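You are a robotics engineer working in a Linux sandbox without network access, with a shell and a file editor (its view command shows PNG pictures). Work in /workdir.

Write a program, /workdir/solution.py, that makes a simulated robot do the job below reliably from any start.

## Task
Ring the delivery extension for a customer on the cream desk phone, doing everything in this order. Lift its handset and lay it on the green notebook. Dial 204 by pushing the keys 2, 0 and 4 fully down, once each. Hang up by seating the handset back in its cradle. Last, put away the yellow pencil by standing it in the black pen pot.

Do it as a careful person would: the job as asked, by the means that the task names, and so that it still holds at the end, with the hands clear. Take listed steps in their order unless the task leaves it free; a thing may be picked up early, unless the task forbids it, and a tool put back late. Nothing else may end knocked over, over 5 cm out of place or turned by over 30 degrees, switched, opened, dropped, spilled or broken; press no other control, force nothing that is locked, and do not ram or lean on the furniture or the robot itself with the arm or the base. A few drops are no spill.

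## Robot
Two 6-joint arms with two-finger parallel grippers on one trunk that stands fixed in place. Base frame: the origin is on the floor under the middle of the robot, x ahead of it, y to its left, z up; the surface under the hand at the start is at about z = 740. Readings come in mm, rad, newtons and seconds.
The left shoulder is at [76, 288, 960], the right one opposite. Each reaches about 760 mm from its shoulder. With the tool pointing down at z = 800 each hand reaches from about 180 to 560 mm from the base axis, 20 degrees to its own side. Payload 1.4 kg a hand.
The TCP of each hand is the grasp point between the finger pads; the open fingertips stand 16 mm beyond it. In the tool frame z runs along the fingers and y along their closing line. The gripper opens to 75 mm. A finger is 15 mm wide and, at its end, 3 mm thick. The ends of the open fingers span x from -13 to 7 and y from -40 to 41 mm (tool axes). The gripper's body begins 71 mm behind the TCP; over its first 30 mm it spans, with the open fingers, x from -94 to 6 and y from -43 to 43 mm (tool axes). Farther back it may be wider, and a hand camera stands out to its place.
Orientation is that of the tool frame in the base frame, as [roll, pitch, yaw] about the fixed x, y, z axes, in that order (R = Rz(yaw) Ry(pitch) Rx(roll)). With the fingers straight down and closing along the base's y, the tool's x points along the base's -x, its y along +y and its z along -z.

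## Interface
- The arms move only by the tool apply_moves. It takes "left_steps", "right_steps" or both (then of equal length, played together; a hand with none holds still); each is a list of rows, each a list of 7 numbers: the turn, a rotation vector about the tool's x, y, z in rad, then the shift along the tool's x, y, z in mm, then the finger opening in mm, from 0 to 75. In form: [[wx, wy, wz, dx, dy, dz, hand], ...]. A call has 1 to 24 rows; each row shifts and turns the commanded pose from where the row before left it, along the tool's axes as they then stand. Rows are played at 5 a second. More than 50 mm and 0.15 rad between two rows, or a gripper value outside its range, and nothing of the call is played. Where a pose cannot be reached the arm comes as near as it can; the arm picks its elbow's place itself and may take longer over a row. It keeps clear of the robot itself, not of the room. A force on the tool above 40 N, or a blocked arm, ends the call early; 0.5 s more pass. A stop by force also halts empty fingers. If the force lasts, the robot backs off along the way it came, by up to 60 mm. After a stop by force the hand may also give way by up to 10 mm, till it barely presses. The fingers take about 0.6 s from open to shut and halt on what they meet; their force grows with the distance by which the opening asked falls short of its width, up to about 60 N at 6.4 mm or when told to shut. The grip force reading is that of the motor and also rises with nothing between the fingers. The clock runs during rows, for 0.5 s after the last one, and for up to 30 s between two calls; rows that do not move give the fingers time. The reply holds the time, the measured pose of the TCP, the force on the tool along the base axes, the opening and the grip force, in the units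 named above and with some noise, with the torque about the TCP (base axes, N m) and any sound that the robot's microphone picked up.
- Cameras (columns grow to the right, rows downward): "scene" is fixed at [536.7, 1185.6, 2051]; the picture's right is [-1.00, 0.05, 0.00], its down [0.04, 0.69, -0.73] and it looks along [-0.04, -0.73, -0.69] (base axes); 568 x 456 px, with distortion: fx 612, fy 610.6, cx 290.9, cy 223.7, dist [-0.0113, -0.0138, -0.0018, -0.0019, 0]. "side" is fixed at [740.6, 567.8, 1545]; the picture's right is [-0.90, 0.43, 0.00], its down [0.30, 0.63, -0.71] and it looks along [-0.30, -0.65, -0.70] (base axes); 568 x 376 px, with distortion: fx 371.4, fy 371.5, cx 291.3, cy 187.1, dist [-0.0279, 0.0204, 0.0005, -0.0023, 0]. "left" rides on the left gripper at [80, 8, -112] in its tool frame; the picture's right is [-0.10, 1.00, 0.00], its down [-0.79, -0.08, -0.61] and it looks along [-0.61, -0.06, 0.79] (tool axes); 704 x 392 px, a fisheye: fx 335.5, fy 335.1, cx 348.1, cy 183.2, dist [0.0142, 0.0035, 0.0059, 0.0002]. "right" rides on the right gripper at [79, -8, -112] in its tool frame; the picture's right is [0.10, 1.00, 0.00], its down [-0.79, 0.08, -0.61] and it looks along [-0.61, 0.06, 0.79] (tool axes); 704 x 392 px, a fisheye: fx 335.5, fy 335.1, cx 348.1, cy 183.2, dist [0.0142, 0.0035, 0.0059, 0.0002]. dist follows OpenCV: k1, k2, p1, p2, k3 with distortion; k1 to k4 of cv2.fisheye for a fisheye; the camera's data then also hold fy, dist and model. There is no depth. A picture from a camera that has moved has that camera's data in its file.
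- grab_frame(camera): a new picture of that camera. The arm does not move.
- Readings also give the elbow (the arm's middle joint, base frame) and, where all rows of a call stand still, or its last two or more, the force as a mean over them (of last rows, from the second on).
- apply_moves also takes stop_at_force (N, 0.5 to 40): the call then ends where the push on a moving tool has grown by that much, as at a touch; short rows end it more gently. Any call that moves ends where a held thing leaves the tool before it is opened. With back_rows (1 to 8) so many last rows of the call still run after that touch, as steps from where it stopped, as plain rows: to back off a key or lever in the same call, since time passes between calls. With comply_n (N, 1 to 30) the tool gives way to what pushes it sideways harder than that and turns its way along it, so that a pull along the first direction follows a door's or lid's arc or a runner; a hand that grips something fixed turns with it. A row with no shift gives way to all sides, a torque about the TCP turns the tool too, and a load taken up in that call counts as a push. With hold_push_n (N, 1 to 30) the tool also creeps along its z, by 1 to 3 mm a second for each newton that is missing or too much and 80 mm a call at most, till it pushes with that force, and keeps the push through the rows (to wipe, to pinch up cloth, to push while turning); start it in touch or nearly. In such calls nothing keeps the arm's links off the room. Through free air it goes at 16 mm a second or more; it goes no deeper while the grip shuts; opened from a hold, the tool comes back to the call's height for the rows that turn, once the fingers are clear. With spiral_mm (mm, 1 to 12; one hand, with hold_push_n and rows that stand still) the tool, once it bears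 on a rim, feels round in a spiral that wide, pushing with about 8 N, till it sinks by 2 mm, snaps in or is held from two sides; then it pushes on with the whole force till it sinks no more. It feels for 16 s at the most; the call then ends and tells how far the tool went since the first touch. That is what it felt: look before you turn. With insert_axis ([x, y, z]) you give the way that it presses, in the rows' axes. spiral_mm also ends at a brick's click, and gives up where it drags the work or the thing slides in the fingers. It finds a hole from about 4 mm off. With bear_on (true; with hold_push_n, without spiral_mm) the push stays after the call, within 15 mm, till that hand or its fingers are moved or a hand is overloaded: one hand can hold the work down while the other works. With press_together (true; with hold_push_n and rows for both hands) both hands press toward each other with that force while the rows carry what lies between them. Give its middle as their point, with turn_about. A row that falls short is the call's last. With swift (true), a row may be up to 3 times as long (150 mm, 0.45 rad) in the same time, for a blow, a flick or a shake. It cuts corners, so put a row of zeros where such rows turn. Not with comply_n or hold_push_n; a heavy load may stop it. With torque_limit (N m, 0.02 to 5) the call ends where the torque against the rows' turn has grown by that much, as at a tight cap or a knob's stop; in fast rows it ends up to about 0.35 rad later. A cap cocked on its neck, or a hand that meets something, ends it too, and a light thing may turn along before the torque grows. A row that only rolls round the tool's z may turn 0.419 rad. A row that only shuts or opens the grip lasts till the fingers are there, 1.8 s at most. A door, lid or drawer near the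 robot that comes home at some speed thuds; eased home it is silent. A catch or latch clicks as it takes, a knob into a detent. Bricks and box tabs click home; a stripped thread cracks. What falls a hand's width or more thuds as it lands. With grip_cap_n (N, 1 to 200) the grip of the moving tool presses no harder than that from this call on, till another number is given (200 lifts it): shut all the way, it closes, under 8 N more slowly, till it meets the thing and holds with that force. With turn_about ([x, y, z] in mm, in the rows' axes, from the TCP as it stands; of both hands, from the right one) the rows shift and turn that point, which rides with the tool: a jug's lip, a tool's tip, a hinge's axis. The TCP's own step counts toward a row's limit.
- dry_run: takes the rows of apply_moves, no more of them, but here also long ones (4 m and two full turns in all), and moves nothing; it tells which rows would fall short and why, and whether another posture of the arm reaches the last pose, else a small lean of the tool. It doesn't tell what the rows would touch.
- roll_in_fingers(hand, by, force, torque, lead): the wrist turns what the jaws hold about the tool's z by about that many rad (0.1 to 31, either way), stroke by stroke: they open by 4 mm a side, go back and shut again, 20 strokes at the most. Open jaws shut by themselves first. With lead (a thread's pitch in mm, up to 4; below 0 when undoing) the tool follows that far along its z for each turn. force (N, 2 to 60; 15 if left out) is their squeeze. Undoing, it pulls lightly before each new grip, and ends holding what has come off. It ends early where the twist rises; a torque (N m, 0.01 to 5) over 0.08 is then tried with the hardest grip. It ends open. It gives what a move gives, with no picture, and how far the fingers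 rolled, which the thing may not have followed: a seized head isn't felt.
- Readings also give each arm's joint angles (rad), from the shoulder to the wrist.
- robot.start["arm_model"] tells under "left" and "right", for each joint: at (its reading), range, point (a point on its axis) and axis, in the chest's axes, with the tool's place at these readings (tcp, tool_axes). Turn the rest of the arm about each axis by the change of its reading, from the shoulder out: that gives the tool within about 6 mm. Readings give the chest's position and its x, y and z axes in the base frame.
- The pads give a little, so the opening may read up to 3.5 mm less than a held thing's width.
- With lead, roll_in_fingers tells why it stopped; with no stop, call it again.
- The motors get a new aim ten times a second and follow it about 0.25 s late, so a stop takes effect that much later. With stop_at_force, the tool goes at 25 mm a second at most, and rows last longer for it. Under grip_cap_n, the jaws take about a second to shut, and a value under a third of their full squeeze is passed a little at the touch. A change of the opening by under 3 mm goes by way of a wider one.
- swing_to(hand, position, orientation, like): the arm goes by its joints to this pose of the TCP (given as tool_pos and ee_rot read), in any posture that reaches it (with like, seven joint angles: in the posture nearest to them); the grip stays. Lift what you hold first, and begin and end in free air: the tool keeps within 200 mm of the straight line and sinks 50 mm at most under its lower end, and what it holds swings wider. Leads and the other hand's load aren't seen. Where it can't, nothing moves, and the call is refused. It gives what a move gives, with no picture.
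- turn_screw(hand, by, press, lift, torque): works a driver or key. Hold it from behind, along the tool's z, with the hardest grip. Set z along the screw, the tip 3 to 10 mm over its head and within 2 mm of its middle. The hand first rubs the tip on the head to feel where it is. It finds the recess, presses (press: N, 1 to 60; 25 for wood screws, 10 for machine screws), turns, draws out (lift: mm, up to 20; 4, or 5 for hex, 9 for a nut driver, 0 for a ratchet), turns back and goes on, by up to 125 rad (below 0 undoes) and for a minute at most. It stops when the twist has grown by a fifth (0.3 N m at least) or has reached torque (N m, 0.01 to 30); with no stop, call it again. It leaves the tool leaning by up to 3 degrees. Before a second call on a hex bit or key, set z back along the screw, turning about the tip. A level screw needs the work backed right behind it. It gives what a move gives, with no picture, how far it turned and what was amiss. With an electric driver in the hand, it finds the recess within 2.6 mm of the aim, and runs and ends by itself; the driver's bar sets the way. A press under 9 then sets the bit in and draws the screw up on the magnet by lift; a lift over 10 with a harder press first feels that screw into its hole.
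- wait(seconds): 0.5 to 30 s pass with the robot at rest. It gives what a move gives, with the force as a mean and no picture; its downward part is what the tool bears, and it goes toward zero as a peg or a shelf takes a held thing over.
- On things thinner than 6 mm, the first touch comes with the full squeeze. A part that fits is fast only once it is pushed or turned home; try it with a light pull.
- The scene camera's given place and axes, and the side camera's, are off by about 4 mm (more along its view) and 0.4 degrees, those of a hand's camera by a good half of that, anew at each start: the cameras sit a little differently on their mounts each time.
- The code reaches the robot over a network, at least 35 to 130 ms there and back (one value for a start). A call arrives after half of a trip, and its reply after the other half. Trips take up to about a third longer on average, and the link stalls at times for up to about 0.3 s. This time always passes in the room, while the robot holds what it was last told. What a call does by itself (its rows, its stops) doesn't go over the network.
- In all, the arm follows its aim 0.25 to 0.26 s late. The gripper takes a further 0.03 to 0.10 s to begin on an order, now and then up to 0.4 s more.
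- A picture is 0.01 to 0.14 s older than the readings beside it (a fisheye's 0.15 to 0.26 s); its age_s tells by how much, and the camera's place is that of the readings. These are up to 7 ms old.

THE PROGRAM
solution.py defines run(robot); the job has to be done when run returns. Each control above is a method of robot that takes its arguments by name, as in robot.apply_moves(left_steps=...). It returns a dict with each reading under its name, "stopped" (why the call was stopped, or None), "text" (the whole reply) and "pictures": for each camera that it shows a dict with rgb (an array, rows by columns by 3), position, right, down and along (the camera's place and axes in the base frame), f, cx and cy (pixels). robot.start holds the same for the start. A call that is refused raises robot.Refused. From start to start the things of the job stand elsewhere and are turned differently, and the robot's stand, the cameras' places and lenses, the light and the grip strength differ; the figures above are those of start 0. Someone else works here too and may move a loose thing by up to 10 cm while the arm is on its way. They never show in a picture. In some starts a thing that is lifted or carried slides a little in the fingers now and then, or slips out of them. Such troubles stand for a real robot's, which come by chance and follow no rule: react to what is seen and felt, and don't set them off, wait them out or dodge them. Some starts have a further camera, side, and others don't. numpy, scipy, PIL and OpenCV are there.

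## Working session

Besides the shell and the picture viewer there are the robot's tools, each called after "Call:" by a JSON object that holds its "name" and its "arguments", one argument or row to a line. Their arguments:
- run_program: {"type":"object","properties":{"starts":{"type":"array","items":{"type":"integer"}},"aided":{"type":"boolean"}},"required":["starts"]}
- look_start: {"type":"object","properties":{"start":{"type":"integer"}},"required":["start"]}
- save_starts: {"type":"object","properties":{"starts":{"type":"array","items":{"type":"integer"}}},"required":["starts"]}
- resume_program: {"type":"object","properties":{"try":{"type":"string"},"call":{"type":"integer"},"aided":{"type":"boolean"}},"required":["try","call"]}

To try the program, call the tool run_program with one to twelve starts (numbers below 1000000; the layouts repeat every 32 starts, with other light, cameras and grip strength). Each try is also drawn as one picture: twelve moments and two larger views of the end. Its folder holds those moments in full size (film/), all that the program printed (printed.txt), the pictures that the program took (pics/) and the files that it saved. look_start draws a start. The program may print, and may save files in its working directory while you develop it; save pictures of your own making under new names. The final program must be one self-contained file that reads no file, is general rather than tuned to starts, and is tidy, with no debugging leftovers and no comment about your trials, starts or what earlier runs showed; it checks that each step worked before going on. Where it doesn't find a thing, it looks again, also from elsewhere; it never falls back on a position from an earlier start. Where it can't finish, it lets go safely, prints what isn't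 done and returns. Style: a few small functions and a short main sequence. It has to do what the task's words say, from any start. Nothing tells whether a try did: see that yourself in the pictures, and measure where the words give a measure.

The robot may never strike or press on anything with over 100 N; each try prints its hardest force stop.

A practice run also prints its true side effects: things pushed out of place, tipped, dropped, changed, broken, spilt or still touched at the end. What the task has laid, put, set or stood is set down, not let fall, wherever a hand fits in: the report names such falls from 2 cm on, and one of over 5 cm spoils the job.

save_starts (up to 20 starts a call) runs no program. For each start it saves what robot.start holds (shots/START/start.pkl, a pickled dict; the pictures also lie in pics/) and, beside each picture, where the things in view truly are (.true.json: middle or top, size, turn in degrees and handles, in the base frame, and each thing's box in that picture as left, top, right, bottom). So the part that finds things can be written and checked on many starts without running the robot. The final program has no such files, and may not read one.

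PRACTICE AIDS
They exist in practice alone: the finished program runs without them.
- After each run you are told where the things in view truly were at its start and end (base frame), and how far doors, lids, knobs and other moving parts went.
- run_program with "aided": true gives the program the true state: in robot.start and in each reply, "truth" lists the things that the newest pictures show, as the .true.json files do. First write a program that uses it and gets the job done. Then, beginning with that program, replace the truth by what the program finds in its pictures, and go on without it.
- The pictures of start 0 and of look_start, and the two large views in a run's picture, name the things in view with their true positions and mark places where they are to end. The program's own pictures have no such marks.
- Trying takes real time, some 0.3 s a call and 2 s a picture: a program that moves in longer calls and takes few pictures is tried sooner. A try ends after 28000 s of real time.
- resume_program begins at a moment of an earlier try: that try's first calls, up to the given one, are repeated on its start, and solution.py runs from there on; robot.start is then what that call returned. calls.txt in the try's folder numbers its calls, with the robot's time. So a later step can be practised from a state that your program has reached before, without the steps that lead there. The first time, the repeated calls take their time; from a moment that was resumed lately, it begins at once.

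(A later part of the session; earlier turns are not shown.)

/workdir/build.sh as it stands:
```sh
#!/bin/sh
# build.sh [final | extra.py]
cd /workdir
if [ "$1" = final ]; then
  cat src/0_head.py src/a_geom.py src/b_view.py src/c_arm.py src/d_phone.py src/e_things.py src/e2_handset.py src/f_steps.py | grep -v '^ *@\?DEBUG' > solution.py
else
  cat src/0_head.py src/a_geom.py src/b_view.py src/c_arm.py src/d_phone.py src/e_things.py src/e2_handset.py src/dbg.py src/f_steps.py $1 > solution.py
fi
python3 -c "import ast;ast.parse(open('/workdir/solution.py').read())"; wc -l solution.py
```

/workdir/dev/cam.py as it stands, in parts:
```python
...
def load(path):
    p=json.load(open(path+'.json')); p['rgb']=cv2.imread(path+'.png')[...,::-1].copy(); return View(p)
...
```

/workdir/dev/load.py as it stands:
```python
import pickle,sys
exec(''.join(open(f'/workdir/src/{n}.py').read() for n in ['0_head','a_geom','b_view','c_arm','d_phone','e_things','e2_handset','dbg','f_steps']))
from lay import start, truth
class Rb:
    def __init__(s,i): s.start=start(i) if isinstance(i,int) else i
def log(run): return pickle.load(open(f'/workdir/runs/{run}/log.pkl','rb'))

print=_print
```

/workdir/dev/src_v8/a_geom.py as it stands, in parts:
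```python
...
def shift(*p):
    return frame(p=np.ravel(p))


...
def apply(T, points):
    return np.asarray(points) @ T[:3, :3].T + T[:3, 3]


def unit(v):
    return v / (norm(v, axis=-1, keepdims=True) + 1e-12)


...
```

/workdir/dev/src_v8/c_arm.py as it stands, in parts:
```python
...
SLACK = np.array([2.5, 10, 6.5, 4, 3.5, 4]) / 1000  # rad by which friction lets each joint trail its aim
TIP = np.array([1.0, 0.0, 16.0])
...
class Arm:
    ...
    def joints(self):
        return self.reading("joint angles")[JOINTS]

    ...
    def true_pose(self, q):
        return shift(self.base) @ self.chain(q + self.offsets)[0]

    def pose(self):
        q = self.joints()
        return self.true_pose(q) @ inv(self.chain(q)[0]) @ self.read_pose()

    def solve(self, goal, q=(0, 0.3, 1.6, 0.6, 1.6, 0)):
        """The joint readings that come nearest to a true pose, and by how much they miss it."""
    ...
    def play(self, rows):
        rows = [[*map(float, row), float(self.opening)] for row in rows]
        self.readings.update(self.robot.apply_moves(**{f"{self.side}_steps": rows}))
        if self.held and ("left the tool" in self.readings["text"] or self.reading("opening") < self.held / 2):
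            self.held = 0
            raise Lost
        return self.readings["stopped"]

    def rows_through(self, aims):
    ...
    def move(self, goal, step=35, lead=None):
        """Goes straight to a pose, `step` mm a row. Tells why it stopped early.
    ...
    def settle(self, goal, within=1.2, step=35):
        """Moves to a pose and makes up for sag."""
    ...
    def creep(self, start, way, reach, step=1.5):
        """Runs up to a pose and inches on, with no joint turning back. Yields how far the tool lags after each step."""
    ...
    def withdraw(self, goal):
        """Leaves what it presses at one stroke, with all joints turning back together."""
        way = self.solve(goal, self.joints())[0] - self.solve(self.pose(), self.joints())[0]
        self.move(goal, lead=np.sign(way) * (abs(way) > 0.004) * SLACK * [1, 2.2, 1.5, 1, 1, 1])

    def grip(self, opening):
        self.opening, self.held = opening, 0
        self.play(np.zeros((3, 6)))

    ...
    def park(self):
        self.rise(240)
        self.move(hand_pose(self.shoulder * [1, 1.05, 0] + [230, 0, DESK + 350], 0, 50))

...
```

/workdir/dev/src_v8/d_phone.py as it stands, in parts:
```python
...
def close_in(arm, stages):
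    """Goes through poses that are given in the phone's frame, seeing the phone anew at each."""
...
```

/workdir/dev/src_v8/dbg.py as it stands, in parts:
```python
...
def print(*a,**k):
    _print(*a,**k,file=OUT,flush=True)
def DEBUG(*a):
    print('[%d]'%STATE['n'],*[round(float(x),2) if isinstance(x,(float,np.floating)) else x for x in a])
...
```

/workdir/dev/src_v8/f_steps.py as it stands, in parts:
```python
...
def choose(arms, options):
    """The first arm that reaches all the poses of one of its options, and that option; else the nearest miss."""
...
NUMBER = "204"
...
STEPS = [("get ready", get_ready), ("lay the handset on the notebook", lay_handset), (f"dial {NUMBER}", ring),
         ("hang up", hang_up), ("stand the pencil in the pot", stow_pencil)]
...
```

```bash
cd /workdir; python3 dev/ke.py 8 '050*' | cut -c1-170; cat dev/kp.py
```

```text
050_start270 48 phone moved [0. 0. 0.]
050_start272 48 phone moved [0. 0. 0.]
## base 48 at click [(0.4, 1), (0.5, 2), (0.6, 9), (0.7, 5), (0.8, 10), (0.9, 5), (1.0, 7), (1.1, 3), (1.2, 6)] 
  drops [(-0.2, 1), (-0.1, 1)] of 129 final [(1.3, 1), (1.4, 1), (1.5, 46)] 
  off at click [-0.7  0.7  0.1] [0.7 1.1 0.5] lag 4.3 calls 9.5
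    270 n50 k2 0.5 1.2* 1.4 1.5 1.5  lag 4.6 off [-0.2  2.3 -1.4]
    270 n85 k0 0.2 0.6* 1.1 1.5 1.5  lag 3.8 off [-0.2  0.4 -0.8]
    270 n118 k4 0.2 1.2* 1.2 1.4 1.5 1.5 1.5  lag 4.9 off [-1.2  0.1 -1.1]
    270 n157 k2 0.6* 1.4 1.5 1.5 1.5  lag 3.6 off [-1.5  0.2 -1. ]
    270 n189 k0 0.2 1.0* 1.2 1.5 1.5 1.5  lag 4.0 off [-0.6  0.8 -1.9]
    270 n224 k4 0.8* 0.8 1.5 1.5 1.5  lag 3.7 off [-0.6  1.3 -0.9]
    270 n260 k2 0.3 0.4 1.2* 1.5 1.5 1.5  lag 4.2 off [-0.9  0.3 -0.5]
    270 n295 k0 0.6* 0.9 1.5 1.5 1.5  lag 4.0 off [-0.2 -0.7 -0.6]
  ! 270 n608 k0 0.5* 1.0 1.2 1.5 1.5  lag 4.4 off [-0.5  0.5 -0.2]
  ! 270 n714 k0 0.4* 1.0 1.5 1.5 1.5  lag 4.5 off [-0.8  2.6 -1.5]
  ! 270 n825 k0 0.5* 1.2 1.5 1.5  lag 5.2 off [ 0.3  2.9 -0.7]
  ! 272 n129 k4 0.4 0.9* 0.8 1.5 1.5  lag 4.9 off [-1.7  1.4 -1. ]
  ! 272 n339 k4 0.2 0.2 0.6* 0.4 1.4 1.5  lag 3.9 off [-1.4  0.7 -0.7]
## stiff 48 at click [(0.6, 10), (0.7, 6), (0.8, 7), (0.9, 9), (1.0, 7), (1.1, 2), (1.2, 2), (1.3, 3), (1.5, 2)] 
  drops [(-0.1, 4)] of 140 final [(1.3, 1), (1.4, 3), (1.5, 44)] 
  off at click [-0.4  0.7  0. ] [0.9 2.8 0.5] lag 3.8 calls 9.2
    270 n66 k2 0.8* 1.0 1.4 1.5  lag 2.6 off [-0.9  1.7 -0.7]
    270 n101 k0 0.1 0.6* 1.5 1.4 1.5  lag 3.6 off [-0.4  1.8 -1. ]
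    270 n137 k4 0.2 0.3 0.8* 1.5 1.5 1.5  lag 4.8 off [-1.   3.8 -1. ]
    270 n173 k2 0.8* 1.3 1.5 1.5  lag 2.4 off [ 0.2 -1.1 -0.9]
    270 n208 k0 1.3* 1.3 1.5 1.5  lag 2.9 off [-0.5 -1.1 -1.7]
    270 n239 k4 0.4 0.7* 1.4 1.4 1.5  lag 4.4 off [-0.8  5.2 -1.4]
    270 n278 k2 0.6* 0.9 1.0 1.5  lag 4.1 off [-0.6  5.  -0.5]
    270 n311 k0 0.7* 0.7 1.3 1.5  lag 2.7 off [ 0.  -0.6 -0.6]
  ! 270 n346 k4 0.1 0.8* 1.5 1.5 1.5  lag 2.7 off [-0.3  0.6 -1.9]
  ! 270 n449 k4 0.5 0.4 0.9* 1.5 1.5 1.5  lag 3.2 off [ 0.6 -1.5 -1.4]
  ! 272 n323 k0 0.1 0.9* 0.8 1.4 1.5  lag 3.0 off [ 0.8 -4.8 -0.4]
  ! 272 n390 k2 0.1 0.9* 1.1 1.0 1.4  lag 3.8 off [ 0.2  3.6 -0.8]
exec(open('load.py').read())
run=sys.argv[1]; L=log(run)
np.set_printoptions(precision=2,suppress=True,linewidth=200)
for rng in sys.argv[2:]:
    a,b=map(int,rng.split('-'))
    v=([v for v in L['views'] if v['n']<=a] or [dict(phone=phone_pose(0,0,0),side='right')])[-1]; P=v['phone']; side=v['side']
    ref=None
    for i in range(a-1,b):
        n,k,o=L['log'][i]
        if n!='apply_moves': continue
        p=np.array(o[f'{side}_tool_pos']); R=Rotation.from_euler('xyz',o[f'{side}_ee_rot']).as_matrix(); tip=p+R@[-3,0,16]
        if ref is None: ref=tip
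        r=np.array(k[f'{side}_steps'])
        print(i+1,round(o['time'],1),len(r),'cmd',P[:3,:3].T@R@r[:,3:6].sum(0),'tip',P[:3,:3].T@(tip-ref),'q',np.array(o[f'{side}_joint angles'])[JOINTS]*1000,'F',P[:3,:3].T@o[f'{side}_wrist_force'],[x for x in o['text'].split('\n') if 'heard' in x])
    print()
```

```bash
cd /workdir; ls runs | tail -32 | tr '\n' ' '; echo; for r in runs/04[4-9]*; do echo $r $(wc -l < $r/calls.txt) $(ls $r | tr '\n' ' '); done; grep -n -i click runs/043_start270/calls.txt | head -12 | cut -c1-200; head -3 runs/043_start270/calls.txt | cut -c1-200
```

```text
041_start258 041_start259 041_start260 041_start261 041_start262 041_start263 041_start264 041_start265 041_start266 041_start267 042_start264 043_start268 043_start269 043_start270 043_start271 043_start272 043_start273 043_start274 043_start275 043_start276 043_start277 043_start278 043_start296 044_start270 044_start272 045_start270 046_start272 047_start270 048_start270 049_start272 050_start270 050_start272 
runs/044_start270 171 calls.txt debug.txt film film.png log.pkl pics printed.txt solution.py
runs/044_start272 180 calls.txt debug.txt film film.png log.pkl pics printed.txt solution.py
runs/045_start270 112 a.png calls.txt film film.png pics printed.txt solution.py
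runs/046_start272 140 a.png calls.txt film film.png pics printed.txt solution.py
runs/047_start270 109 a.png calls.txt film film.png pics printed.txt solution.py
runs/048_start270 110 a.png calls.txt film film.png pics printed.txt solution.py
runs/049_start272 136 a.png calls.txt film film.png pics printed.txt solution.py
1 2.0 s apply_moves
2 3.4 s apply_moves
3 5.4 s apply_moves
```

```bash
cd /workdir; cat src/dbg.py | head -70; cat dev/tk.py | head -40; cat dev/ex18.py | head -50
```

```text
import pickle
np.set_printoptions(precision=1, suppress=True, linewidth=170)
LOG=[]; VIEWS=[]; STATE={'truth':{}, 'n':0, 'moves':[]}
NAMES={'green notebook':'notebook','yellow pencil':'pencil','pen pot':'pen pot','handset':'coaching phone handset'}
OUT=open('debug.txt','w')
_print=print
def print(*a,**k):
    _print(*a,**k,file=OUT,flush=True)
def DEBUG(*a):
    print('[%d]'%STATE['n'],*[round(float(x),2) if isinstance(x,(float,np.floating)) else x for x in a])
def DEBUG_MOVE(arm,d,a): STATE['moves'].append((STATE['n'],round(float(d),1),round(float(a),1)))
def DEBUG_LAG(x): print('%.1f'%x,end=' '); return x
def DEBUG_VIEW(arm,view):
    VIEWS.append(dict(n=STATE['n'],side=arm.side,picture=view.picture,pose=view.pose.copy(),hidden=view.hidden.copy(),tool=arm.pose(),phone=arm.phone,truth=dict(STATE['truth']),opening=float(arm.reading('opening'))))
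def true_phone():
    t=STATE['truth'].get('coaching phone cradle')
    if t:
        yaw=t['yaw']+90; c=apply(shift(t['top'])@turn('z',yaw),[-32.6,-103,0]); return phone_pose(c[0],c[1],yaw)
def DEBUG_PHONE(arm,view):
    VIEWS[-1].update(pose=view.pose.copy(),tool=arm.pose(),phone=arm.phone)
    P=true_phone()
    DEBUG(arm.side,'offs',np.degrees(arm.offsets),arm.base,'phone',arm.phone[:3,3] if P is None else (arm.phone-P)[:3,3],round(heading(-arm.phone[:3,2]),1))
def DEBUG_THING(tag,thing,score,pose):
    t=STATE['truth'].get(NAMES.get(thing.name))
    DEBUG(tag,thing.name,score,None if pose is None else (pose[:2,3].round().tolist(),round(heading(pose[:3,0]))),t and (t['centre'],t['yaw'],t['tilt']))
def DEBUG_TRUTH(tag,name):
    t=STATE['truth'].get(NAMES.get(name,name)); DEBUG(tag,name,t and (t['centre'],t['yaw'],t['tilt']))
def true_handset(t): return shift(t['centre'])@turn('z',t['yaw']+90)@turn('y',-t['tilt'])@shift(0,0,-19.5)
def DEBUG_HANDSET(tag,score,T):
    t=STATE['truth'].get('coaching phone handset'); e=None
    if t:
        Tt=true_handset(t); D=shift(0,0,-27)@inv(Tt)@T@shift(0,0,27); e=np.r_[D[:3,3],np.degrees(rotvec(D[:3,:3]))]
    DEBUG(tag,'handset',score,T[:3,3],round(heading(T[:3,0])),round(np.degrees(np.arcsin(T[2,0]))),'err',e)
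def DEBUG_HELD(arm, grasp, name="handset"):
    if not STATE['truth']: return
    arm.look()
    if name=="handset": return DEBUG_HANDSET('held',float(arm.reading('opening')),arm.pose() @ inv(grasp))
    T = arm.pose() @ inv(grasp) @ shift(91, 0, 3.5)
    DEBUG_TRUTH(f"held {arm.reading('opening')} est {T[:3, 3]} {heading(T[:3, 0]):.0f} {np.degrees(np.arcsin(T[2, 0])):.0f}", name)
def DEBUG_RUN(f):
    def g(robot):
        try: f(Spy(robot))
        except Exception:
            import traceback; print(traceback.format_exc()); _print(traceback.format_exc())
        finally: save()
    return g
class Spy:
    def __init__(s,r):
        s.r=r; s.start=r.start; s.Refused=r.Refused; s.note(r.start)
    def note(s,out):
        for t in out.get('truth') or []: STATE['truth'][t['name']]=t
    def __getattr__(s,n):
        def f(**k):
            out=getattr(s.r,n)(**k); STATE['n']+=1; s.note(out)
            LOG.append((n,k,{a:b for a,b in out.items() if a!='pictures' or k.get('camera') in ('scene','side')}))
            extra=[x for x in out['text'].split('\n') if not x.startswith(('time','left_','right_','chest','taken','stops so')) and 'joints allow' not in x]
            if extra or out['stopped']: DEBUG('  !',out.get('time'),out['stopped'],extra)
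            return out
        return f
def save(): pickle.dump(dict(log=LOG,views=VIEWS,moves=STATE['moves']),open('log.pkl','wb'))
exec(open('load.py').read())
import json,glob
from PIL import Image
def DEBUG(*a): print('   ',*a)
def view(run,n):
    f=glob.glob(f'/workdir/runs/{run}/pics/{n:03d}_*.png')[0]; j=json.load(open(f[:-3]+'json')); j['rgb']=np.array(Image.open(f).convert('RGB')); return View(j)
mount=frame(Rotation.from_matrix(np.array([[-0.10,1,0],[-0.79,-0.08,-0.61],[-0.61,-0.06,0.79]]).T).as_matrix(),[80,8,-112])
def masked(v,grasp):
    tool=v.pose@inv(mount)
    for corners in [*finger_corners(41.4), apply(inv(grasp),HANDSET_BOX)]:
        for i in range(0,len(corners)-4,4): v.hide(corners[i:i+8],tool)
    v.hidden[int(v.project(np.array([7.0,0,-58]),tool)[1]):]=1
    return v
if __name__=='__main__':
    P=phone_pose(665,-64,0); tiles=[]
    for n in (244,253,263,266,285,303):
        v=masked(view('039_start255',n),GRASPS[0]); print(n)
        T=track_phone(v,P)
        if T is not None: P=T
        T,a,s=fit_edges(v,v.light,P,face_outline,(4,4,3,2,1.5),(8,8,8,20,20,20)); print('  refit',a,s,(inv(T@CRADLE)@v.pose@inv(mount)@inv(GRASPS[0]))[:3,3])
        im=v.picture['rgb'][:,:,::-1].copy(); im[v.hidden>0]//=2
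        im=cv2.resize(im[:200,60:340],None,fx=2,fy=2)
        for p in v.project(face_outline(apply(inv(T),v.pose[:3,3]))[0],T): cv2.circle(im,(int(2*(p[0]-60)+.5),int(2*p[1]+.5)),1,(0,0,255),-1)
        tiles.append(im)
    cv2.imwrite('g.png',np.vstack([np.hstack(tiles[:3]),np.hstack(tiles[3:])]))

STEPS[2:]=[('dial',dial)]
```

```bash
cd /workdir; grep -n -A14 'dial' runs/044_start270/debug.txt | cut -c1-170 | head -24; echo; grep -n 'click\|push' runs/044_start272/debug.txt | cut -c1-170; cd dev; python3 kp.py 044_start270 100-118 | cut -c1-220
```

```text
30:[86] ===== dial
31-[90] search phone 0.42 [715.9 -27.  812.3] 0.0
32-[93] track False 252 259
33-[93] right offs [ 0.   0.  -0.  -0.3  1.  -0.3] [-1.2  2.8  1.1] phone [721.5 -26.8 809.1] -2.4
34-[93] chose right 1
35-[98] track False 127 254
36-[98] track True 236 250
37-[98] right offs [ 0.   0.3 -0.   0.1  0.7 -2.3] [0.3 3.5 2.6] phone [717.8 -15.1 810.6] -1.3
38-[101] track False 204 224
39-[101] right offs [ 0.   0.3 -0.1  0.1  0.7 -2.5] [0.4 3.6 2.8] phone [717.4 -14.2 810.4] -1.3
40-[101] text height 36.74
41-[109]   ! 130.3 None ['heard: click']
42-[112]  push 4 4.15 [-0.8  2.4 -0.6]
43-[121] track False 202 223
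44-[121] right offs [ 0.   0.4 -0.1  0.   0.7 -2.5] [0.2 3.6 2.9] phone [716.4 -11.6 810.8] -1.3

42:[117]   ! 133.5 None ['heard: click']
43:[120]  push 4 3.68 [ 1.3  0.3 -1. ]
50:[141]   ! 153.7 None ['heard: click']
51:[144]  push 4 4.34 [-0.8  2.1 -1.7]
58:[164]   ! 172.5 None ['heard: click']
59:[167]  push 4 5.94 [-0.9  0.  -1.4]
102 124.5 2 cmd [ 1.33 -0.53 -7.54] tip [0. 0. 0.] q [ 382. 1171. 1018.  -33. 1688. 1871.] F [ 4.64 -6.44 11.79] []
103 125.5 2 cmd [ 1.   -1.41 -6.48] tip [ 2.12 -1.41 -7.03] q [ 375. 1201.  974.  -14. 1676. 1866.] F [ 3.4  -4.09  6.63] []
104 126.3 1 cmd [-0.49 -0.81  0.77] tip [ 2.01 -2.51 -6.86] q [ 377. 1201.  976.   -9. 1679. 1864.] F [ 1.05 -0.55  2.38] []
105 127.1 1 cmd [-0.02  0.   -1.3 ] tip [ 1.69 -1.71 -6.94] q [ 375. 1203.  969.   -3. 1679. 1864.] F [ 2.88 -2.72  7.01] []
106 128.0 1 cmd [-0.01  0.01 -1.29] tip [ 1.84 -0.98 -8.2 ] q [ 375. 1210.  958.   -2. 1679. 1864.] F [ 4.05 -5.12  8.49] []
107 128.7 1 cmd [-0.02  0.01 -1.3 ] tip [ 1.51 -0.2  -8.98] q [ 375. 1215.  944.    3. 1677. 1862.] F [ 4.27 -5.79  8.83] []
108 129.5 1 cmd [-0.01  0.01 -1.3 ] tip [  1.09   0.   -10.12] q [ 375. 1223.  934.    7. 1679. 1862.] F [ 2.8  -3.87  6.84] []
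109 130.3 1 cmd [-0.01  0.   -1.3 ] tip [  1.08  -0.09 -11.33] q [ 375. 1230.  920.   16. 1679. 1862.] F [ 4.15 -5.05  8.41] ['heard: click']
110 131.1 1 cmd [-0.02  0.01 -1.31] tip [  0.79  -0.12 -11.97] q [ 375. 1234.  909.   23. 1679. 1862.] F [ 4.77 -4.7   9.86] []
111 131.9 1 cmd [-0.02  0.01 -1.32] tip [  0.86   0.05 -12.34] q [ 374. 1236.  904.   28. 1677. 1861.] F [ 3.36 -4.71  9.24] []
112 132.7 1 cmd [-0.02 -0.   -1.31] tip [  0.86   0.01 -12.56] q [ 374. 1239.  894.   42. 1676. 1861.] F [ 4.4  -4.37 11.97] []
113 133.5 1 cmd [-2.1  27.5  37.18] tip [2.28 7.38 8.53] q [ 377. 1145.  995.   44. 1676. 1868.] F [ -4.44   6.51 -11.87] []
114 134.5 2 cmd [ 0.96 -4.26  6.87] tip [ 3.21  6.28 16.64] q [ 380. 1101. 1070.    7. 1677. 1868.] F [ -4.59   5.2  -10.62] []
115 135.5 2 cmd [ -0.95 -20.03 -16.49] tip [ 1.45  8.93 13.91] q [ 384. 1114. 1079.  -47. 1688. 1868.] F [ 2.51 -1.38  4.63] []
116 136.5 2 cmd [  0.76 -10.51  -5.46] tip [ 1.99 -7.58  5.51] q [ 386. 1134. 1087.  -49. 1689. 1866.] F [-1.79  2.23 -2.37] []
117 137.5 2 cmd [-0.59 16.87  8.11] tip [ 2.47 -5.72  6.34] q [ 386. 1133. 1086.  -52. 1689. 1866.] F [-2.19  1.41 -3.57] []
118 138.4 2 cmd [-1.37  3.1   1.96] tip [ 1.35 -4.62  6.62] q [ 386. 1134. 1082.  -49. 1689. 1868.] F [ 4.34 -5.73  7.19] []
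```

```bash
cd /workdir; cat > dev/ex20.py <<'E'

# experiment: single-joint ramps in free air
def ramp(job):
    arm=job.arms[1]; arm.park(); arm.grip(0)
    q0=np.array([0.38,0.93,1.05,-0.03,1.68,1.87])
    for j,step,n in [(1,0.0006,45),(1,0.002,22),(3,0.002,30),(2,-0.0012,30)]:
        arm.settle(arm.true_pose(q0)); 
        q=arm.solve(arm.pose(),arm.joints())[0]; e=np.eye(6)[j]
        lead=np.sign(step)*e*SLACK*0.6; p0=apply(arm.pose(),TIP)
        way=unit(apply(arm.true_pose(q+e*step),TIP)-apply(arm.true_pose(q),TIP)); per=norm(apply(arm.true_pose(q+e*step),TIP)-apply(arm.true_pose(q),TIP))
        aim=q+arm.lead; out=[]
        for i in range(n):
            new=q+lead+e*step*(i+1)
            arm.play(arm.rows_through([aim,new])); aim=new
            out.append(way@(apply(arm.pose(),TIP)-p0))
        arm.lead=aim-arm.solve(arm.pose(),arm.joints())[0]
        DEBUG('joint',j,'per step',per,np.diff(np.r_[0,out]).round(2).tolist(),'lead',arm.lead*1000)
STEPS[:]=[('ramp',ramp)]
E
./build.sh dev/ex20.py; sed -n 1,60p src/d_phone.py | grep -n -i 'tilt\|KEYS\|def phone_pose' 
```

```text
1292 solution.py
5:KEYS = {name: (21.0 * (i % 3 - 1), 18.5 * (1 - i // 3)) for i, name in enumerate("123456789*0#")}
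6:SIDE_KEYS = [(-52.2, 18.5), (-52.2, -9.5), (55.1, 18.5), (55.1, -9.5), (55.1, -37)]
7:DARK_PATCHES = ([(x, y, 7.7, 5.8, 0, 1.4) for x, y in KEYS.values()]
8:                + [(x, y, 10.9, 6.2, 0, 1.4) for x, y in SIDE_KEYS]
9:                + [(1.9, 106.9, 55.4, 32.3, 2.1, 0)])  # keys and display: middle, half size, top, height
13:def phone_pose(x, y, yaw):
```

Call:
{"name": "run_program", "arguments": {
  "starts": [270]
}}

```text
start 270: the program ran to its end; ended at 133 s after 150 calls; force stops 0; side effects: none; picture: runs/051_start270/film.png
truly, at the start (base frame, mm): coaching phone handset middle [731.0, 89.0, 856.0], turned -90.0 degrees; notebook middle [440.0, 145.0, 746.0], turned -30.0 degrees; coaching phone two key middle [726.0, -14.0, 823.0], slid to 0.0 (shut 0.0, open 2.0); coaching phone zero key middle [691.0, -14.0, 780.0], slid to 0.0 (shut 0.0, open 2.0); coaching phone four key middle [715.0, 7.0, 809.0], slid to 0.0 (shut 0.0, open 2.0); coaching phone cradle top [746.0, 89.0, 844.0], turned -90.0 degrees; pencil middle [400.0, -91.0, 743.0], turned 180.0 degrees; pen pot middle [489.0, -277.0, 787.0], turned 4.0 degrees; ballpoint middle [475.0, -256.0, 805.0], turned 94.0 degrees; ballpoint middle [478.0, -300.0, 805.0], turned 94.0 degrees; coaching phone redial key middle [708.0, 38.0, 801.0], slid to 0.0 (shut 0.0, open 2.0); coaching phone mail key middle [726.0, 38.0, 823.0], slid to 0.0 (shut 0.0, open 2.0); return form middle [795.0, 350.0, 744.0], its own corners [[656.0, 458.0, 744.0], [656.0, 242.0, 745.0], [935.0, 242.0, 744.0], [935.0, 458.0, 744.0]], 100% lying open; coaching phone star key middle [691.0, 7.0, 780.0], slid to 0.0 (shut 0.0, open 2.0); coaching phone seven key middle [703.0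, 7.0, 795.0], slid to 0.0 (shut 0.0, open 2.0); letter tray middle [795.0, 350.0, 772.0], turned -90.0 degrees
truly, at the end (base frame, mm): coaching phone handset middle [731.0, 89.0, 856.0], turned -90.0 degrees; notebook middle [440.0, 145.0, 746.0], turned -30.0 degrees; coaching phone two key middle [726.0, -14.0, 823.0], slid to 0.0 (shut 0.0, open 2.0); coaching phone zero key middle [691.0, -14.0, 780.0], slid to 0.0 (shut 0.0, open 2.0); coaching phone four key middle [715.0, 7.0, 809.0], slid to 0.0 (shut 0.0, open 2.0); coaching phone cradle top [746.0, 89.0, 844.0], turned -90.0 degrees; pencil middle [400.0, -91.0, 743.0], turned 180.0 degrees; pen pot middle [489.0, -277.0, 787.0], turned 4.0 degrees; ballpoint middle [478.0, -300.0, 805.0], turned 94.0 degrees; ballpoint middle [475.0, -256.0, 805.0], turned 94.0 degrees
truly, parts that move: coaching phone two key slides from 0 (shut) to 2 (open) mm: 0 at the start, 0 to 0 on the way, 0 at the end; coaching phone zero key slides from 0 (shut) to 2 (open) mm: 0 at the start, 0 to 0 on the way, 0 at the end; coaching phone four key slides from 0 (shut) to 2 (open) mm: 0 at the start, 0 to 0 on the way, 0 at the end; coaching phone redial key slides from 0 (shut) to 2 (open) mm: 0 at the start, 0 to 0 on the way, 0 at the end; coaching phone mail key slides from 0 (shut) to 2 (open) mm: 0 at the start, 0 to 0 on the way, 0 at the end; coaching phone star key slides from 0 (shut) to 2 (open) mm: 0 at the start, 0 to 0 on the way, 0 at the end; coaching phone seven key slides from 0 (shut) to 2 (open) mm: 0 at the start, 0 to 0 on the way, 0 at the end; coaching phone one key slides from 0 (shut) to 2 (open) mm: 0 at the start, 0 to 0 on the way, 0 at the end
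```

```bash
cd /workdir; ./build.sh final; cat runs/051_start270/debug.txt; sed -n 1,22p src/d_phone.py; grep -n -A8 'def hand_pose' src/a_geom.py
```

```text
1165 solution.py
[0] ===== ramp
[52] joint 1 per step 0.42 [0.3, 0.0, 0.1, -0.0, 0.6, 0.3, 0.0, 1.32, -0.2, 0.1, 0.0, 0.1, 1.23, 0.1, 0.0, 0.7, 0.1, 0.41, 0.37, 0.3, 0.75, 1.93, 1.32, 0.1, 1.04, 0.1, 0.0, 1.03, 0.0, 0.1, 0.0, 0.93, 0.0, 0.7, 4.33, -1.06, 0.0, 0.23, -0.1, -0.13, 0.1, 0.6, 0.1, 1.12, 0.0] lead [-1.2  3.3  4.5 -0.9 -0.6  1.2]
[79] joint 1 per step 1.41 [0.22, 0.2, 1.4, -0.2, 0.1, 0.0, 0.7, 0.42, 0.0, 0.1, 0.71, 1.04, 4.21, 0.1, 0.82, 0.71, 0.72, 1.41, 1.5, 2.96, 1.96, 0.92] lead [-0.7 25.8 -7.   1.5 -0.7 -2.9]
[112] joint 3 per step 0.52 [-1.02, 0.28, 0.03, 2.2, 0.19, -0.03, -0.24, 1.76, -0.5, 0.19, 0.22, 1.54, -0.09, -0.08, 1.53, -0.09, -0.05, 1.3, 0.11, 1.34, -0.16, 0.05, 1.39, -0.01, 0.09, 0.65, 2.05, 0.19, 1.74, -0.09] lead [-2.3  4.1 -9.  14.2 -1.2  0.1]
[147] joint 2 per step 0.61 [-0.25, 0.18, 0.57, -0.47, 0.19, 0.3, 0.1, 1.49, 0.98, 0.01, -0.01, 0.8, 0.1, 1.36, -0.0, 0.19, 0.21, 4.15, 0.22, 4.51, -0.21, -0.0, 0.3, 0.37, -0.27, -0.09, 0.17, 3.12, -0.26, -0.0] lead [ -3.    4.4 -14.9   7.3  -0.4  -1.6]
# ---------------------------------------------------------------- the phone
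# Its frame sits on top of the 5 key: x to the right, y up the face, z out of it.

SLOPE = 50
KEYS = {name: (21.0 * (i % 3 - 1), 18.5 * (1 - i // 3)) for i, name in enumerate("123456789*0#")}
SIDE_KEYS = [(-52.2, 18.5), (-52.2, -9.5), (55.1, 18.5), (55.1, -9.5), (55.1, -37)]
DARK_PATCHES = ([(x, y, 7.7, 5.8, 0, 1.4) for x, y in KEYS.values()]
                + [(x, y, 10.9, 6.2, 0, 1.4) for x, y in SIDE_KEYS]
                + [(1.9, 106.9, 55.4, 32.3, 2.1, 0)])  # keys and display: middle, half size, top, height
BEZEL = 57.2


def phone_pose(x, y, yaw):
    return shift(x, y, DESK + 70) @ turn("z", yaw - 90) @ turn("x", SLOPE)


def face_outline(eye):
    points, normals = [(x, BEZEL, -2.2) for x in np.linspace(-60, 65, 16)], [(0, -1, 0)] * 16
    for x, y, a, b, top, height in DARK_PATCHES:
        for nx, ny in [(1, 0), (-1, 0), (0, 1), (0, -1)]:
            z = top - height * (nx * (eye[0] - x) + ny * (eye[1] - y) > 0)
            for t in np.linspace(-0.6, 0.6, 3) if height else np.linspace(-0.92, 0.92, 14):
50:def hand_pose(position, yaw, pitch, roll=0):
51-    """Fingers point along yaw, pitch degrees below level; with no roll the camera hangs underneath."""
52-    return shift(position) @ turn("z", yaw) @ turn("y", 90 + pitch) @ turn("z", roll)
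53-
54-
```

```bash
cd /workdir; cat > dev/ex21.py <<'E'

# experiment: key depth after each step; shoulder alone through the trigger point
def depth_now():
    return max(t.get('now',0) for n,t in STATE['truth'].items() if 'key' in n)
def note(arm, seq, lag):
    seq.append((depth_now(), 'click' in arm.readings['text'], round(float(lag),1), (inv(arm.phone) @ arm.pose() @ [*TIP,1])[:3].round(1).tolist(), (1000*arm.solve(arm.pose(),arm.joints())[0]).round(1).tolist()))
def leave(arm, pointer):
    arm.withdraw(shift(arm.phone[:3, :3] @ [0, 12, 25]) @ arm.pose())
def nod(arm, step):
    q = arm.solve(arm.pose(), arm.joints())[0]
    lead = arm.lead + SLACK * [0, 0, 1, -1, 0, 0]
    for angle in np.arange(step, 0.05, step):
        arm.move(arm.true_pose(q + [0, angle, 0, 0, 0, 0]), lead=lead)
        yield 1000 * (q[1] + angle - arm.solve(arm.pose(), arm.joints())[0][1])
def shoulder(arm, pointer, step):
    arm.move(arm.phone @ shift(0, 4, 13) @ pointer)
    since_click, seq = 0, []
    for lag in arm.creep(arm.phone @ shift(0, 4, 6) @ pointer, -arm.phone[:3, 2], 10, 1.3):
        note(arm, seq, -9)
        if (inv(arm.phone) @ arm.pose() - pointer)[2, 3] < 3.3: break
    for lag in nod(arm, step):
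        since_click += since_click > 0 or "click" in arm.readings["text"]
        note(arm, seq, lag)
        if since_click*step > 0.014 or lag > 25: break
    leave(arm, pointer)
    return seq
def fine(arm,pointer): return shoulder(arm,pointer,0.0025)
def coarse(arm,pointer): return shoulder(arm,pointer,0.0045)
PLAN=[fine,coarse]*9
def stress(job):
    job.arm.park()
    arm, pointers = choose(job.arms[::-1], keypad_options)
    arm.grip(0); out=[]
    arm.move(arm.phone @ shift(0, 30, 100) @ pointers[0])
    close_in(arm, [shift(0, 10, 55) @ pointers[0]])
    for c,press in enumerate(PLAN):
        k=c//6%3; pointer=pointers[k]
        if c%6==0: arm.move(arm.phone @ shift(0, 15, 35) @ pointer); close_in(arm, [shift(0, 0, 20) @ pointer]); del VIEWS[:-1]
        else: arm.move(arm.phone @ shift(0, 0, 20) @ pointer)
        out.append(dict(name=press.__name__, key=NUMBER[k], n=STATE['n'], seq=press(arm, pointer), aim=apply(pointer,TIP), phone=STATE['truth']['coaching phone cradle']['top']))
        pickle.dump(out,open('keys.pkl','wb'))
    arm.move(arm.phone @ shift(0, 30, 100) @ pointers[-1])
STEPS[1:]=[('dial',stress)]
E
./build.sh dev/ex21.py
```

```text
1317 solution.py
```

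Call:
{"name": "run_program", "arguments": {
  "starts": [270],
  "aided": true
}}

```text
start 270: the program ran to its end; ended at 303 s after 322 calls; force stops 0; side effects: none; picture: runs/052_start270/film.png
truly, at the start (base frame, mm): coaching phone handset middle [731.0, 89.0, 856.0], turned -90.0 degrees; notebook middle [440.0, 145.0, 746.0], turned -30.0 degrees; coaching phone two key middle [726.0, -14.0, 823.0], slid to 0.0 (shut 0.0, open 2.0); coaching phone zero key middle [691.0, -14.0, 780.0], slid to 0.0 (shut 0.0, open 2.0); coaching phone four key middle [715.0, 7.0, 809.0], slid to 0.0 (shut 0.0, open 2.0); coaching phone cradle top [746.0, 89.0, 844.0], turned -90.0 degrees; pencil middle [400.0, -91.0, 743.0], turned 180.0 degrees; pen pot middle [489.0, -277.0, 787.0], turned 4.0 degrees; ballpoint middle [475.0, -256.0, 805.0], turned 94.0 degrees; ballpoint middle [478.0, -300.0, 805.0], turned 94.0 degrees; coaching phone redial key middle [708.0, 38.0, 801.0], slid to 0.0 (shut 0.0, open 2.0); coaching phone mail key middle [726.0, 38.0, 823.0], slid to 0.0 (shut 0.0, open 2.0); return form middle [795.0, 350.0, 744.0], its own corners [[656.0, 458.0, 744.0], [656.0, 242.0, 745.0], [935.0, 242.0, 744.0], [935.0, 458.0, 744.0]], 100% lying open; coaching phone star key middle [691.0, 7.0, 780.0], slid to 0.0 (shut 0.0, open 2.0); coaching phone seven key middle [703.0, 7.0, 795.0], slid to 0.0 (shut 0.0, open 2.0); letter tray middle [795.0, 350.0, 772.0], turned -90.0 degrees
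truly, at the end (base frame, mm): coaching phone handset middle [731.0, 89.0, 856.0], turned -90.0 degrees; notebook middle [440.0, 145.0, 746.0], turned -30.0 degrees; coaching phone two key middle [727.0, -14.0, 823.0], slid to 0.0 (shut 0.0, open 2.0); coaching phone zero key middle [691.0, -14.0, 780.0], slid to 0.0 (shut 0.0, open 2.0); coaching phone four key middle [715.0, 7.0, 809.0], slid to 0.0 (shut 0.0, open 2.0); coaching phone cradle top [746.0, 89.0, 844.0], turned -90.0 degrees; pencil middle [400.0, -91.0, 743.0], turned 180.0 degrees; pen pot middle [489.0, -277.0, 787.0], turned 4.0 degrees; ballpoint middle [478.0, -300.0, 805.0], turned 94.0 degrees; ballpoint middle [475.0, -256.0, 805.0], turned 94.0 degrees
truly, parts that move: coaching phone two key slides from 0 (shut) to 2 (open) mm: 0 at the start, 0 to 1.5 on the way, 0 at the end; coaching phone zero key slides from 0 (shut) to 2 (open) mm: 0 at the start, 0 to 1.5 on the way, 0 at the end; coaching phone four key slides from 0 (shut) to 2 (open) mm: 0 at the start, 0 to 1.5 on the way, 0 at the end; coaching phone redial key slides from 0 (shut) to 2 (open) mm: 0 at the start, 0 to 0 on the way, 0 at the end; coaching phone mail key slides from 0 (shut) to 2 (open) mm: 0 at the start, 0 to 0 on the way, 0 at the end; coaching phone star key slides from 0 (shut) to 2 (open) mm: 0 at the start, 0 to 0 on the way, 0 at the end; coaching phone seven key slides from 0 (shut) to 2 (open) mm: 0 at the start, 0 to 0 on the way, 0 at the end; coaching phone eight key slides from 0 (shut) to 2 (open) mm: 0 at the start, 0 to 0 on the way, 0 at the end
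```

```bash
cd /workdir; ./build.sh final; cat > dev/ke2.py <<'E'
import pickle,glob,sys,numpy as np
np.set_printoptions(precision=1,suppress=True)
for f in sorted(sum([glob.glob(f'/workdir/runs/{p}/keys.pkl') for p in sys.argv[1:]],[])):
  for r in pickle.load(open(f,'rb')):
    S=r['seq']; i=max(k for k,s in enumerate(S) if s[2]==-9)
    c=[k for k,s in enumerate(S) if s[1]]
    print(r['name'][:1],r['key'],' '.join(f"{s[0]}{'*'*s[1]}" for s in S[i:]),'| from',np.array(S[i][3])-r['aim'],'clk',c and np.array(S[c[0]][3])-r['aim'],'to',np.array(S[-1][3])-r['aim'],'lag',S[-1][2],(np.array(S[-1][4])-S[i][4])[1:4].round())
E
python3 dev/ke2.py '052*'
```

```text
1165 solution.py
f 2 0.0 0.0 0.0 0.5 0.6 0.4* 0.9 0.8 1.5 1.5 1.5 | from [-0.   5.4  3. ] clk [0.4 1.3 0.7] to [-0.9  0.  -0.4] lag 6.5 [ 18. -20.  13.]
c 2 0.0 0.0 0.7* 1.2 1.3 1.4 | from [-0.2  5.5  3.1] clk [-0.6  2.   0.7] to [-0.7  1.8  0.1] lag 5.6 [ 17. -23.  16.]
f 2 0.0 0.0 0.7* 0.6 0.6 0.8 0.8 1.0 | from [0.6 2.7 2.9] clk [ 1.3 -2.4  1. ] to [ 1.  -2.8  0.6] lag 17.4 [  0.  22. -20.]
c 2 0.0 0.0 0.3 0.5 0.8* 1.5 1.5 1.5 | from [-0.4  3.7  3.1] clk [ 0.1 -0.8  0.4] to [-0.7 -1.9 -0.6] lag 12.7 [ 19. -18.   9.]
f 2 0.0 0.8* 0.9 0.9 1.0 1.0 1.1 | from [1.  7.1 2.4] clk [0.6 5.  0.6] to [0.8 4.9 0.2] lag 5.6 [ 9. -9.  2.]
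c 2 0.0 0.0 1.3* 1.5 1.3 1.3 | from [-0.2  8.7  3.3] clk [ 0.8  2.5 -0.1] to [ 0.8  2.2 -0.1] lag 13.3 [ 9.  3. -1.]
f 0 0.0 0.0 0.3 0.3 0.3 0.5 0.9* 0.9 0.9 1.5 1.5 1.5 | from [0.3 4.9 2.8] clk [0.4 0.5 0.4] to [ 0.3 -0.1 -0.5] lag 11.2 [ 16. -14.   5.]
c 0 0.0 0.4 0.5 1.1* 1.3 1.5 1.5 | from [-0.3  6.   2.4] clk [-1.1  1.9  0.3] to [-0.9  2.1 -0.5] lag 5.4 [ 22. -32.  21.]
f 0 0.0 0.0 0.0 0.4 0.4 0.5 0.7* 1.1 1.3 1.3 1.5 1.5 | from [-0.9  5.1  3.3] clk [1.  0.4 0.5] to [-0.1 -0.6 -0.1] lag 14.8 [13. -5.  1.]
c 0 0.0 0.0 0.7* 0.7 1.1 1.5 | from [-1.1  4.7  3.1] clk [-0.2 -0.5  0.8] to [-0.9 -0.5 -0. ] lag 9.3 [13. -9.  5.]
f 0 0.0 0.0 0.8* 1.0 1.0 1.0 0.9 1.2 | from [0.2 5.6 2.6] clk [1.4 1.5 0.4] to [1.4 1.3 0.2] lag 17.8 [ -0.  21. -22.]
c 0 0.0 0.0 0.9* 1.0 1.1 1.1 | from [-0.2  5.8  3.2] clk [0.  1.5 0.2] to [ 0.   1.3 -0.1] lag 10.6 [12. -4. -4.]
f 4 0.0 0.0 0.2 1.1* 0.7 0.7 1.0 1.3 1.3 | from [-1.6  5.6  2.4] clk [-1.   3.5 -0.8] to [-0.9  2.5 -1.3] lag 9.2 [ 11.   1. -16.]
c 4 0.0 0.0 0.4 1.0* 1.5 1.5 1.5 | from [-0.9  6.3  2.1] clk [ 0.   0.8 -0.9] to [-0.2  0.4 -1.4] lag 18.1 [ 9.  3. -5.]
f 4 0.0 0.0 0.0 0.3 0.4 0.5* 0.9 1.1 1.2 1.5 1.5 | from [-1.4  7.6  2.5] clk [-0.1  2.7 -0.3] to [-0.4  1.8 -1.3] lag 15.2 [10.  3. -6.]
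c 4 0.0 0.0 0.2 0.6* 0.7 1.3 1.5 | from [-0.6  6.5  3.2] clk [-0.2  1.5 -0.3] to [-0.7  1.6 -1.2] lag 12.3 [ 15.  -3. -11.]
f 4 0.0 0.0 0.2 0.3 0.3 0.6* 0.8 0.8 0.9 1.1 1.3 | from [-0.5  6.7  2.4] clk [ 1.2  0.8 -0.2] to [ 1.2  0.2 -1.3] lag 18.0 [ 7.  8. -6.]
c 4 0.0 0.0 0.0 0.5 0.6* 0.8 1.5 1.5 | from [-0.2  5.8  3.2] clk [ 0.  -0.7 -0.1] to [-0.1 -1.7 -1.1] lag 19.7 [ 12.   5. -10.]
```

```bash
cd /workdir; for r in runs/02[5-9]* runs/03[0-8]*; do if grep -q CYCLE $r/debug.txt 2>/dev/null; then echo $r ok $(grep -c 'CYCLE.*OK' $r/debug.txt) bad $(grep -c 'CYCLE.*BAD' $r/debug.txt) $(grep 'CYCLE.*BAD' $r/debug.txt | sed 's/.*\] \[/[/; s/BAD.*//' | tr -d ' ' | tr '\n' ' ' | cut -c1-90); fi; done; for n in 028 029 030 031 032 033 034 035 036 037 038; do f=$(ls -d runs/${n}_* | head -1); echo "== $f"; awk '/^def press_key/{c++; s=""} {if(c) s=s"\n"$0} /^def (key_in|stress|dial)/{if(c&&!done[c]){t=s; done[c]=1}} END{print t}' $f/solution.py | grep -v '"""\|DEBUG\|^$\|^def key_in' | head -9 | cut -c1-150; done 2>/dev/null | head -110; uptime
```

```text
runs/027_start232 ok 3 bad 0
runs/027_start234 ok 3 bad 0
runs/027_start242 ok 3 bad 0
runs/028_start242 ok 4 bad 0
runs/029_start234 ok 11 bad 34 [0,1,1] [0,0,1] [0,1,4] [0,1,1] [0,0,1] [0,2,4] [0,1,1] [0,0,0] [2,4,4] [4,4,4] [4,4,4] [4
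runs/029_start242 ok 9 bad 36 [0,1,4] [0,2,4] [0,1,1] [1,2,3] [0,0,0] [0,1,1] [1,2,2] [0,2,4] [4,4,4] [4,4,4] [0,0,1] [2
runs/032_start242 ok 4 bad 3 [0,1,4] [0,4,4] [0,2,2]
runs/034_start242 ok 3 bad 7 [0,1,4] [0,2,4] [0,2,4] [0,2,4] [0,2,4] [0,2,4] [0,2,4]
runs/035_start242 ok 11 bad 2 [0,2] [0,1,4]
runs/037_start242 ok 19 bad 1 [0,1,4]
runs/038_start229 ok 14 bad 1 [0,1,4]
runs/038_start236 ok 2 bad 7 [2] [2] [2] [2] [0,0,0] [0,0,0] [0,0,2]
runs/038_start242 ok 14 bad 1 [0,1,4]
== runs/028_start242
def press_key(arm, pointer):
    arm.move(arm.phone @ shift(0, 0, 13) @ pointer)
    clicked = False
    for lag in arm.advance(arm.phone @ shift(0, 0, 7) @ pointer, -arm.phone[:3, 2], range(14, 29, 3)):
        clicked = clicked or "click" in arm.readings["text"]
        if lag > (4.5 if clicked else 10):
            break
    arm.withdraw(shift(arm.phone[:3, :3] @ [0, 12, 25]) @ arm.pose())
    arm.move(arm.phone @ shift(0, 15, 35) @ pointer)
== runs/029_start234
def press_key(arm, pointer):
    arm.move(arm.phone @ shift(0, 0, 13) @ pointer)
    clicked = False
    for lag in arm.advance(arm.phone @ shift(0, 0, 7) @ pointer, -arm.phone[:3, 2], range(14, 29, 3)):
        clicked = clicked or "click" in arm.readings["text"]
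        if lag > (4.5 if clicked else 10):
            break
    arm.withdraw(shift(arm.phone[:3, :3] @ [0, 12, 25]) @ arm.pose())
    arm.move(arm.phone @ shift(0, 15, 35) @ pointer)
== runs/030_start242
== runs/031_start242
== runs/032_start242
def press_key(arm, pointer):
    key, outward, clicked = arm.phone @ pointer, arm.phone[:3, 2], False
    arm.move(arm.stiff(shift(14 * outward) @ key, arm.solve(key)[0]))
    for lag in arm.advance(shift(7 * outward) @ key, -outward, range(12, 27, 2), arm.stiff):
        clicked = clicked or "click" in arm.readings["text"]
        if lag > (3.5 if clicked else 9):
            break
    arm.withdraw(arm.stiff(arm.phone @ shift(0, 6, 20) @ pointer))
    arm.move(arm.phone @ shift(0, 15, 35) @ pointer)
== runs/033_start242
== runs/034_start242
def press_key(arm, pointer):
    arm.move(arm.true_pose(arm.solve(arm.phone @ pointer)[0] - 0.033 * SHOULDER), 15)
    on_key, clicked = arm.line_up(apply(arm.phone @ shift(0, 1.5, 0) @ pointer, NIB)), False
    goals = [arm.true_pose(on_key + beyond * SHOULDER) for beyond in np.arange(0.008, 0.07, 0.004)]
    for lag in arm.advance(goals, -arm.phone[:3, 2], SLACK * [0, 1, 0.6, 0, 0, 0]):
        clicked = clicked or "click" in arm.readings["text"]
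        if lag > (3.5 if clicked else 10):
            break
    arm.move(arm.true_pose(arm.angles() - 0.05 * SHOULDER), lead=-2 * SLACK * SHOULDER)
== runs/035_start242
def press_key(arm, pointer):
    arm.move(arm.phone @ shift(0, 0, 13) @ pointer)
    since_click = 0
    for lag in arm.creep(arm.phone @ shift(0, 0, 7) @ pointer, -arm.phone[:3, 2], 28, 1.3):
        since_click += since_click > 0 or "click" in arm.readings["text"]
        if lag > (3.5 if since_click > 3 else 10):
            break
    arm.withdraw(shift(arm.phone[:3, :3] @ [0, 12, 25]) @ arm.pose())
    arm.move(arm.phone @ shift(0, 15, 35) @ pointer)
== runs/036_start229
def press_key(arm, pointer):
    arm.move(arm.phone @ shift(0, 0, 13) @ pointer)
    since_click = 0
    for lag in arm.creep(arm.phone @ shift(0, 0, 7) @ pointer, -arm.phone[:3, 2], 28, rows=8):
        since_click += since_click > 0 or "click" in arm.readings["text"]
        if lag > (3.5 if since_click > 1 else 10):
            break
    arm.withdraw(shift(arm.phone[:3, :3] @ [0, 12, 25]) @ arm.pose())
    arm.move(arm.phone @ shift(0, 15, 35) @ pointer)
== runs/037_start242
def press_key(arm, pointer):
    arm.move(arm.phone @ shift(0, 0, 13) @ pointer)
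    since_click = 0
    for lag in arm.creep(arm.phone @ shift(0, 0, 7) @ pointer, -arm.phone[:3, 2], 28, 1.3):
        since_click += since_click > 0 or "click" in arm.readings["text"]
        if lag > (3.5 if since_click > 3 else 10):
            break
    arm.withdraw(shift(arm.phone[:3, :3] @ [0, 12, 25]) @ arm.pose())
    arm.move(arm.phone @ shift(0, 15, 35) @ pointer)
== runs/038_start229
def press_key(arm, pointer, depth):
    for tries in range(6):
        for height in (22, 15, 8):
            arm.move(arm.phone @ shift(0, 0, height) @ pointer)
        off = (inv(arm.phone) @ arm.pose() - pointer)[:3, 3]
        if norm(off[:2]) < 3 + tries / 2:
            break
    arm.tap(arm.phone @ shift(0, 0, -depth) @ pointer, arm.phone @ shift(0, 10, 22) @ pointer)
    arm.move(arm.phone @ shift(0, 15, 35) @ pointer)
 12:16:15 up 18:22,  0 users,  load average: 0.00, 0.00, 0.00
```

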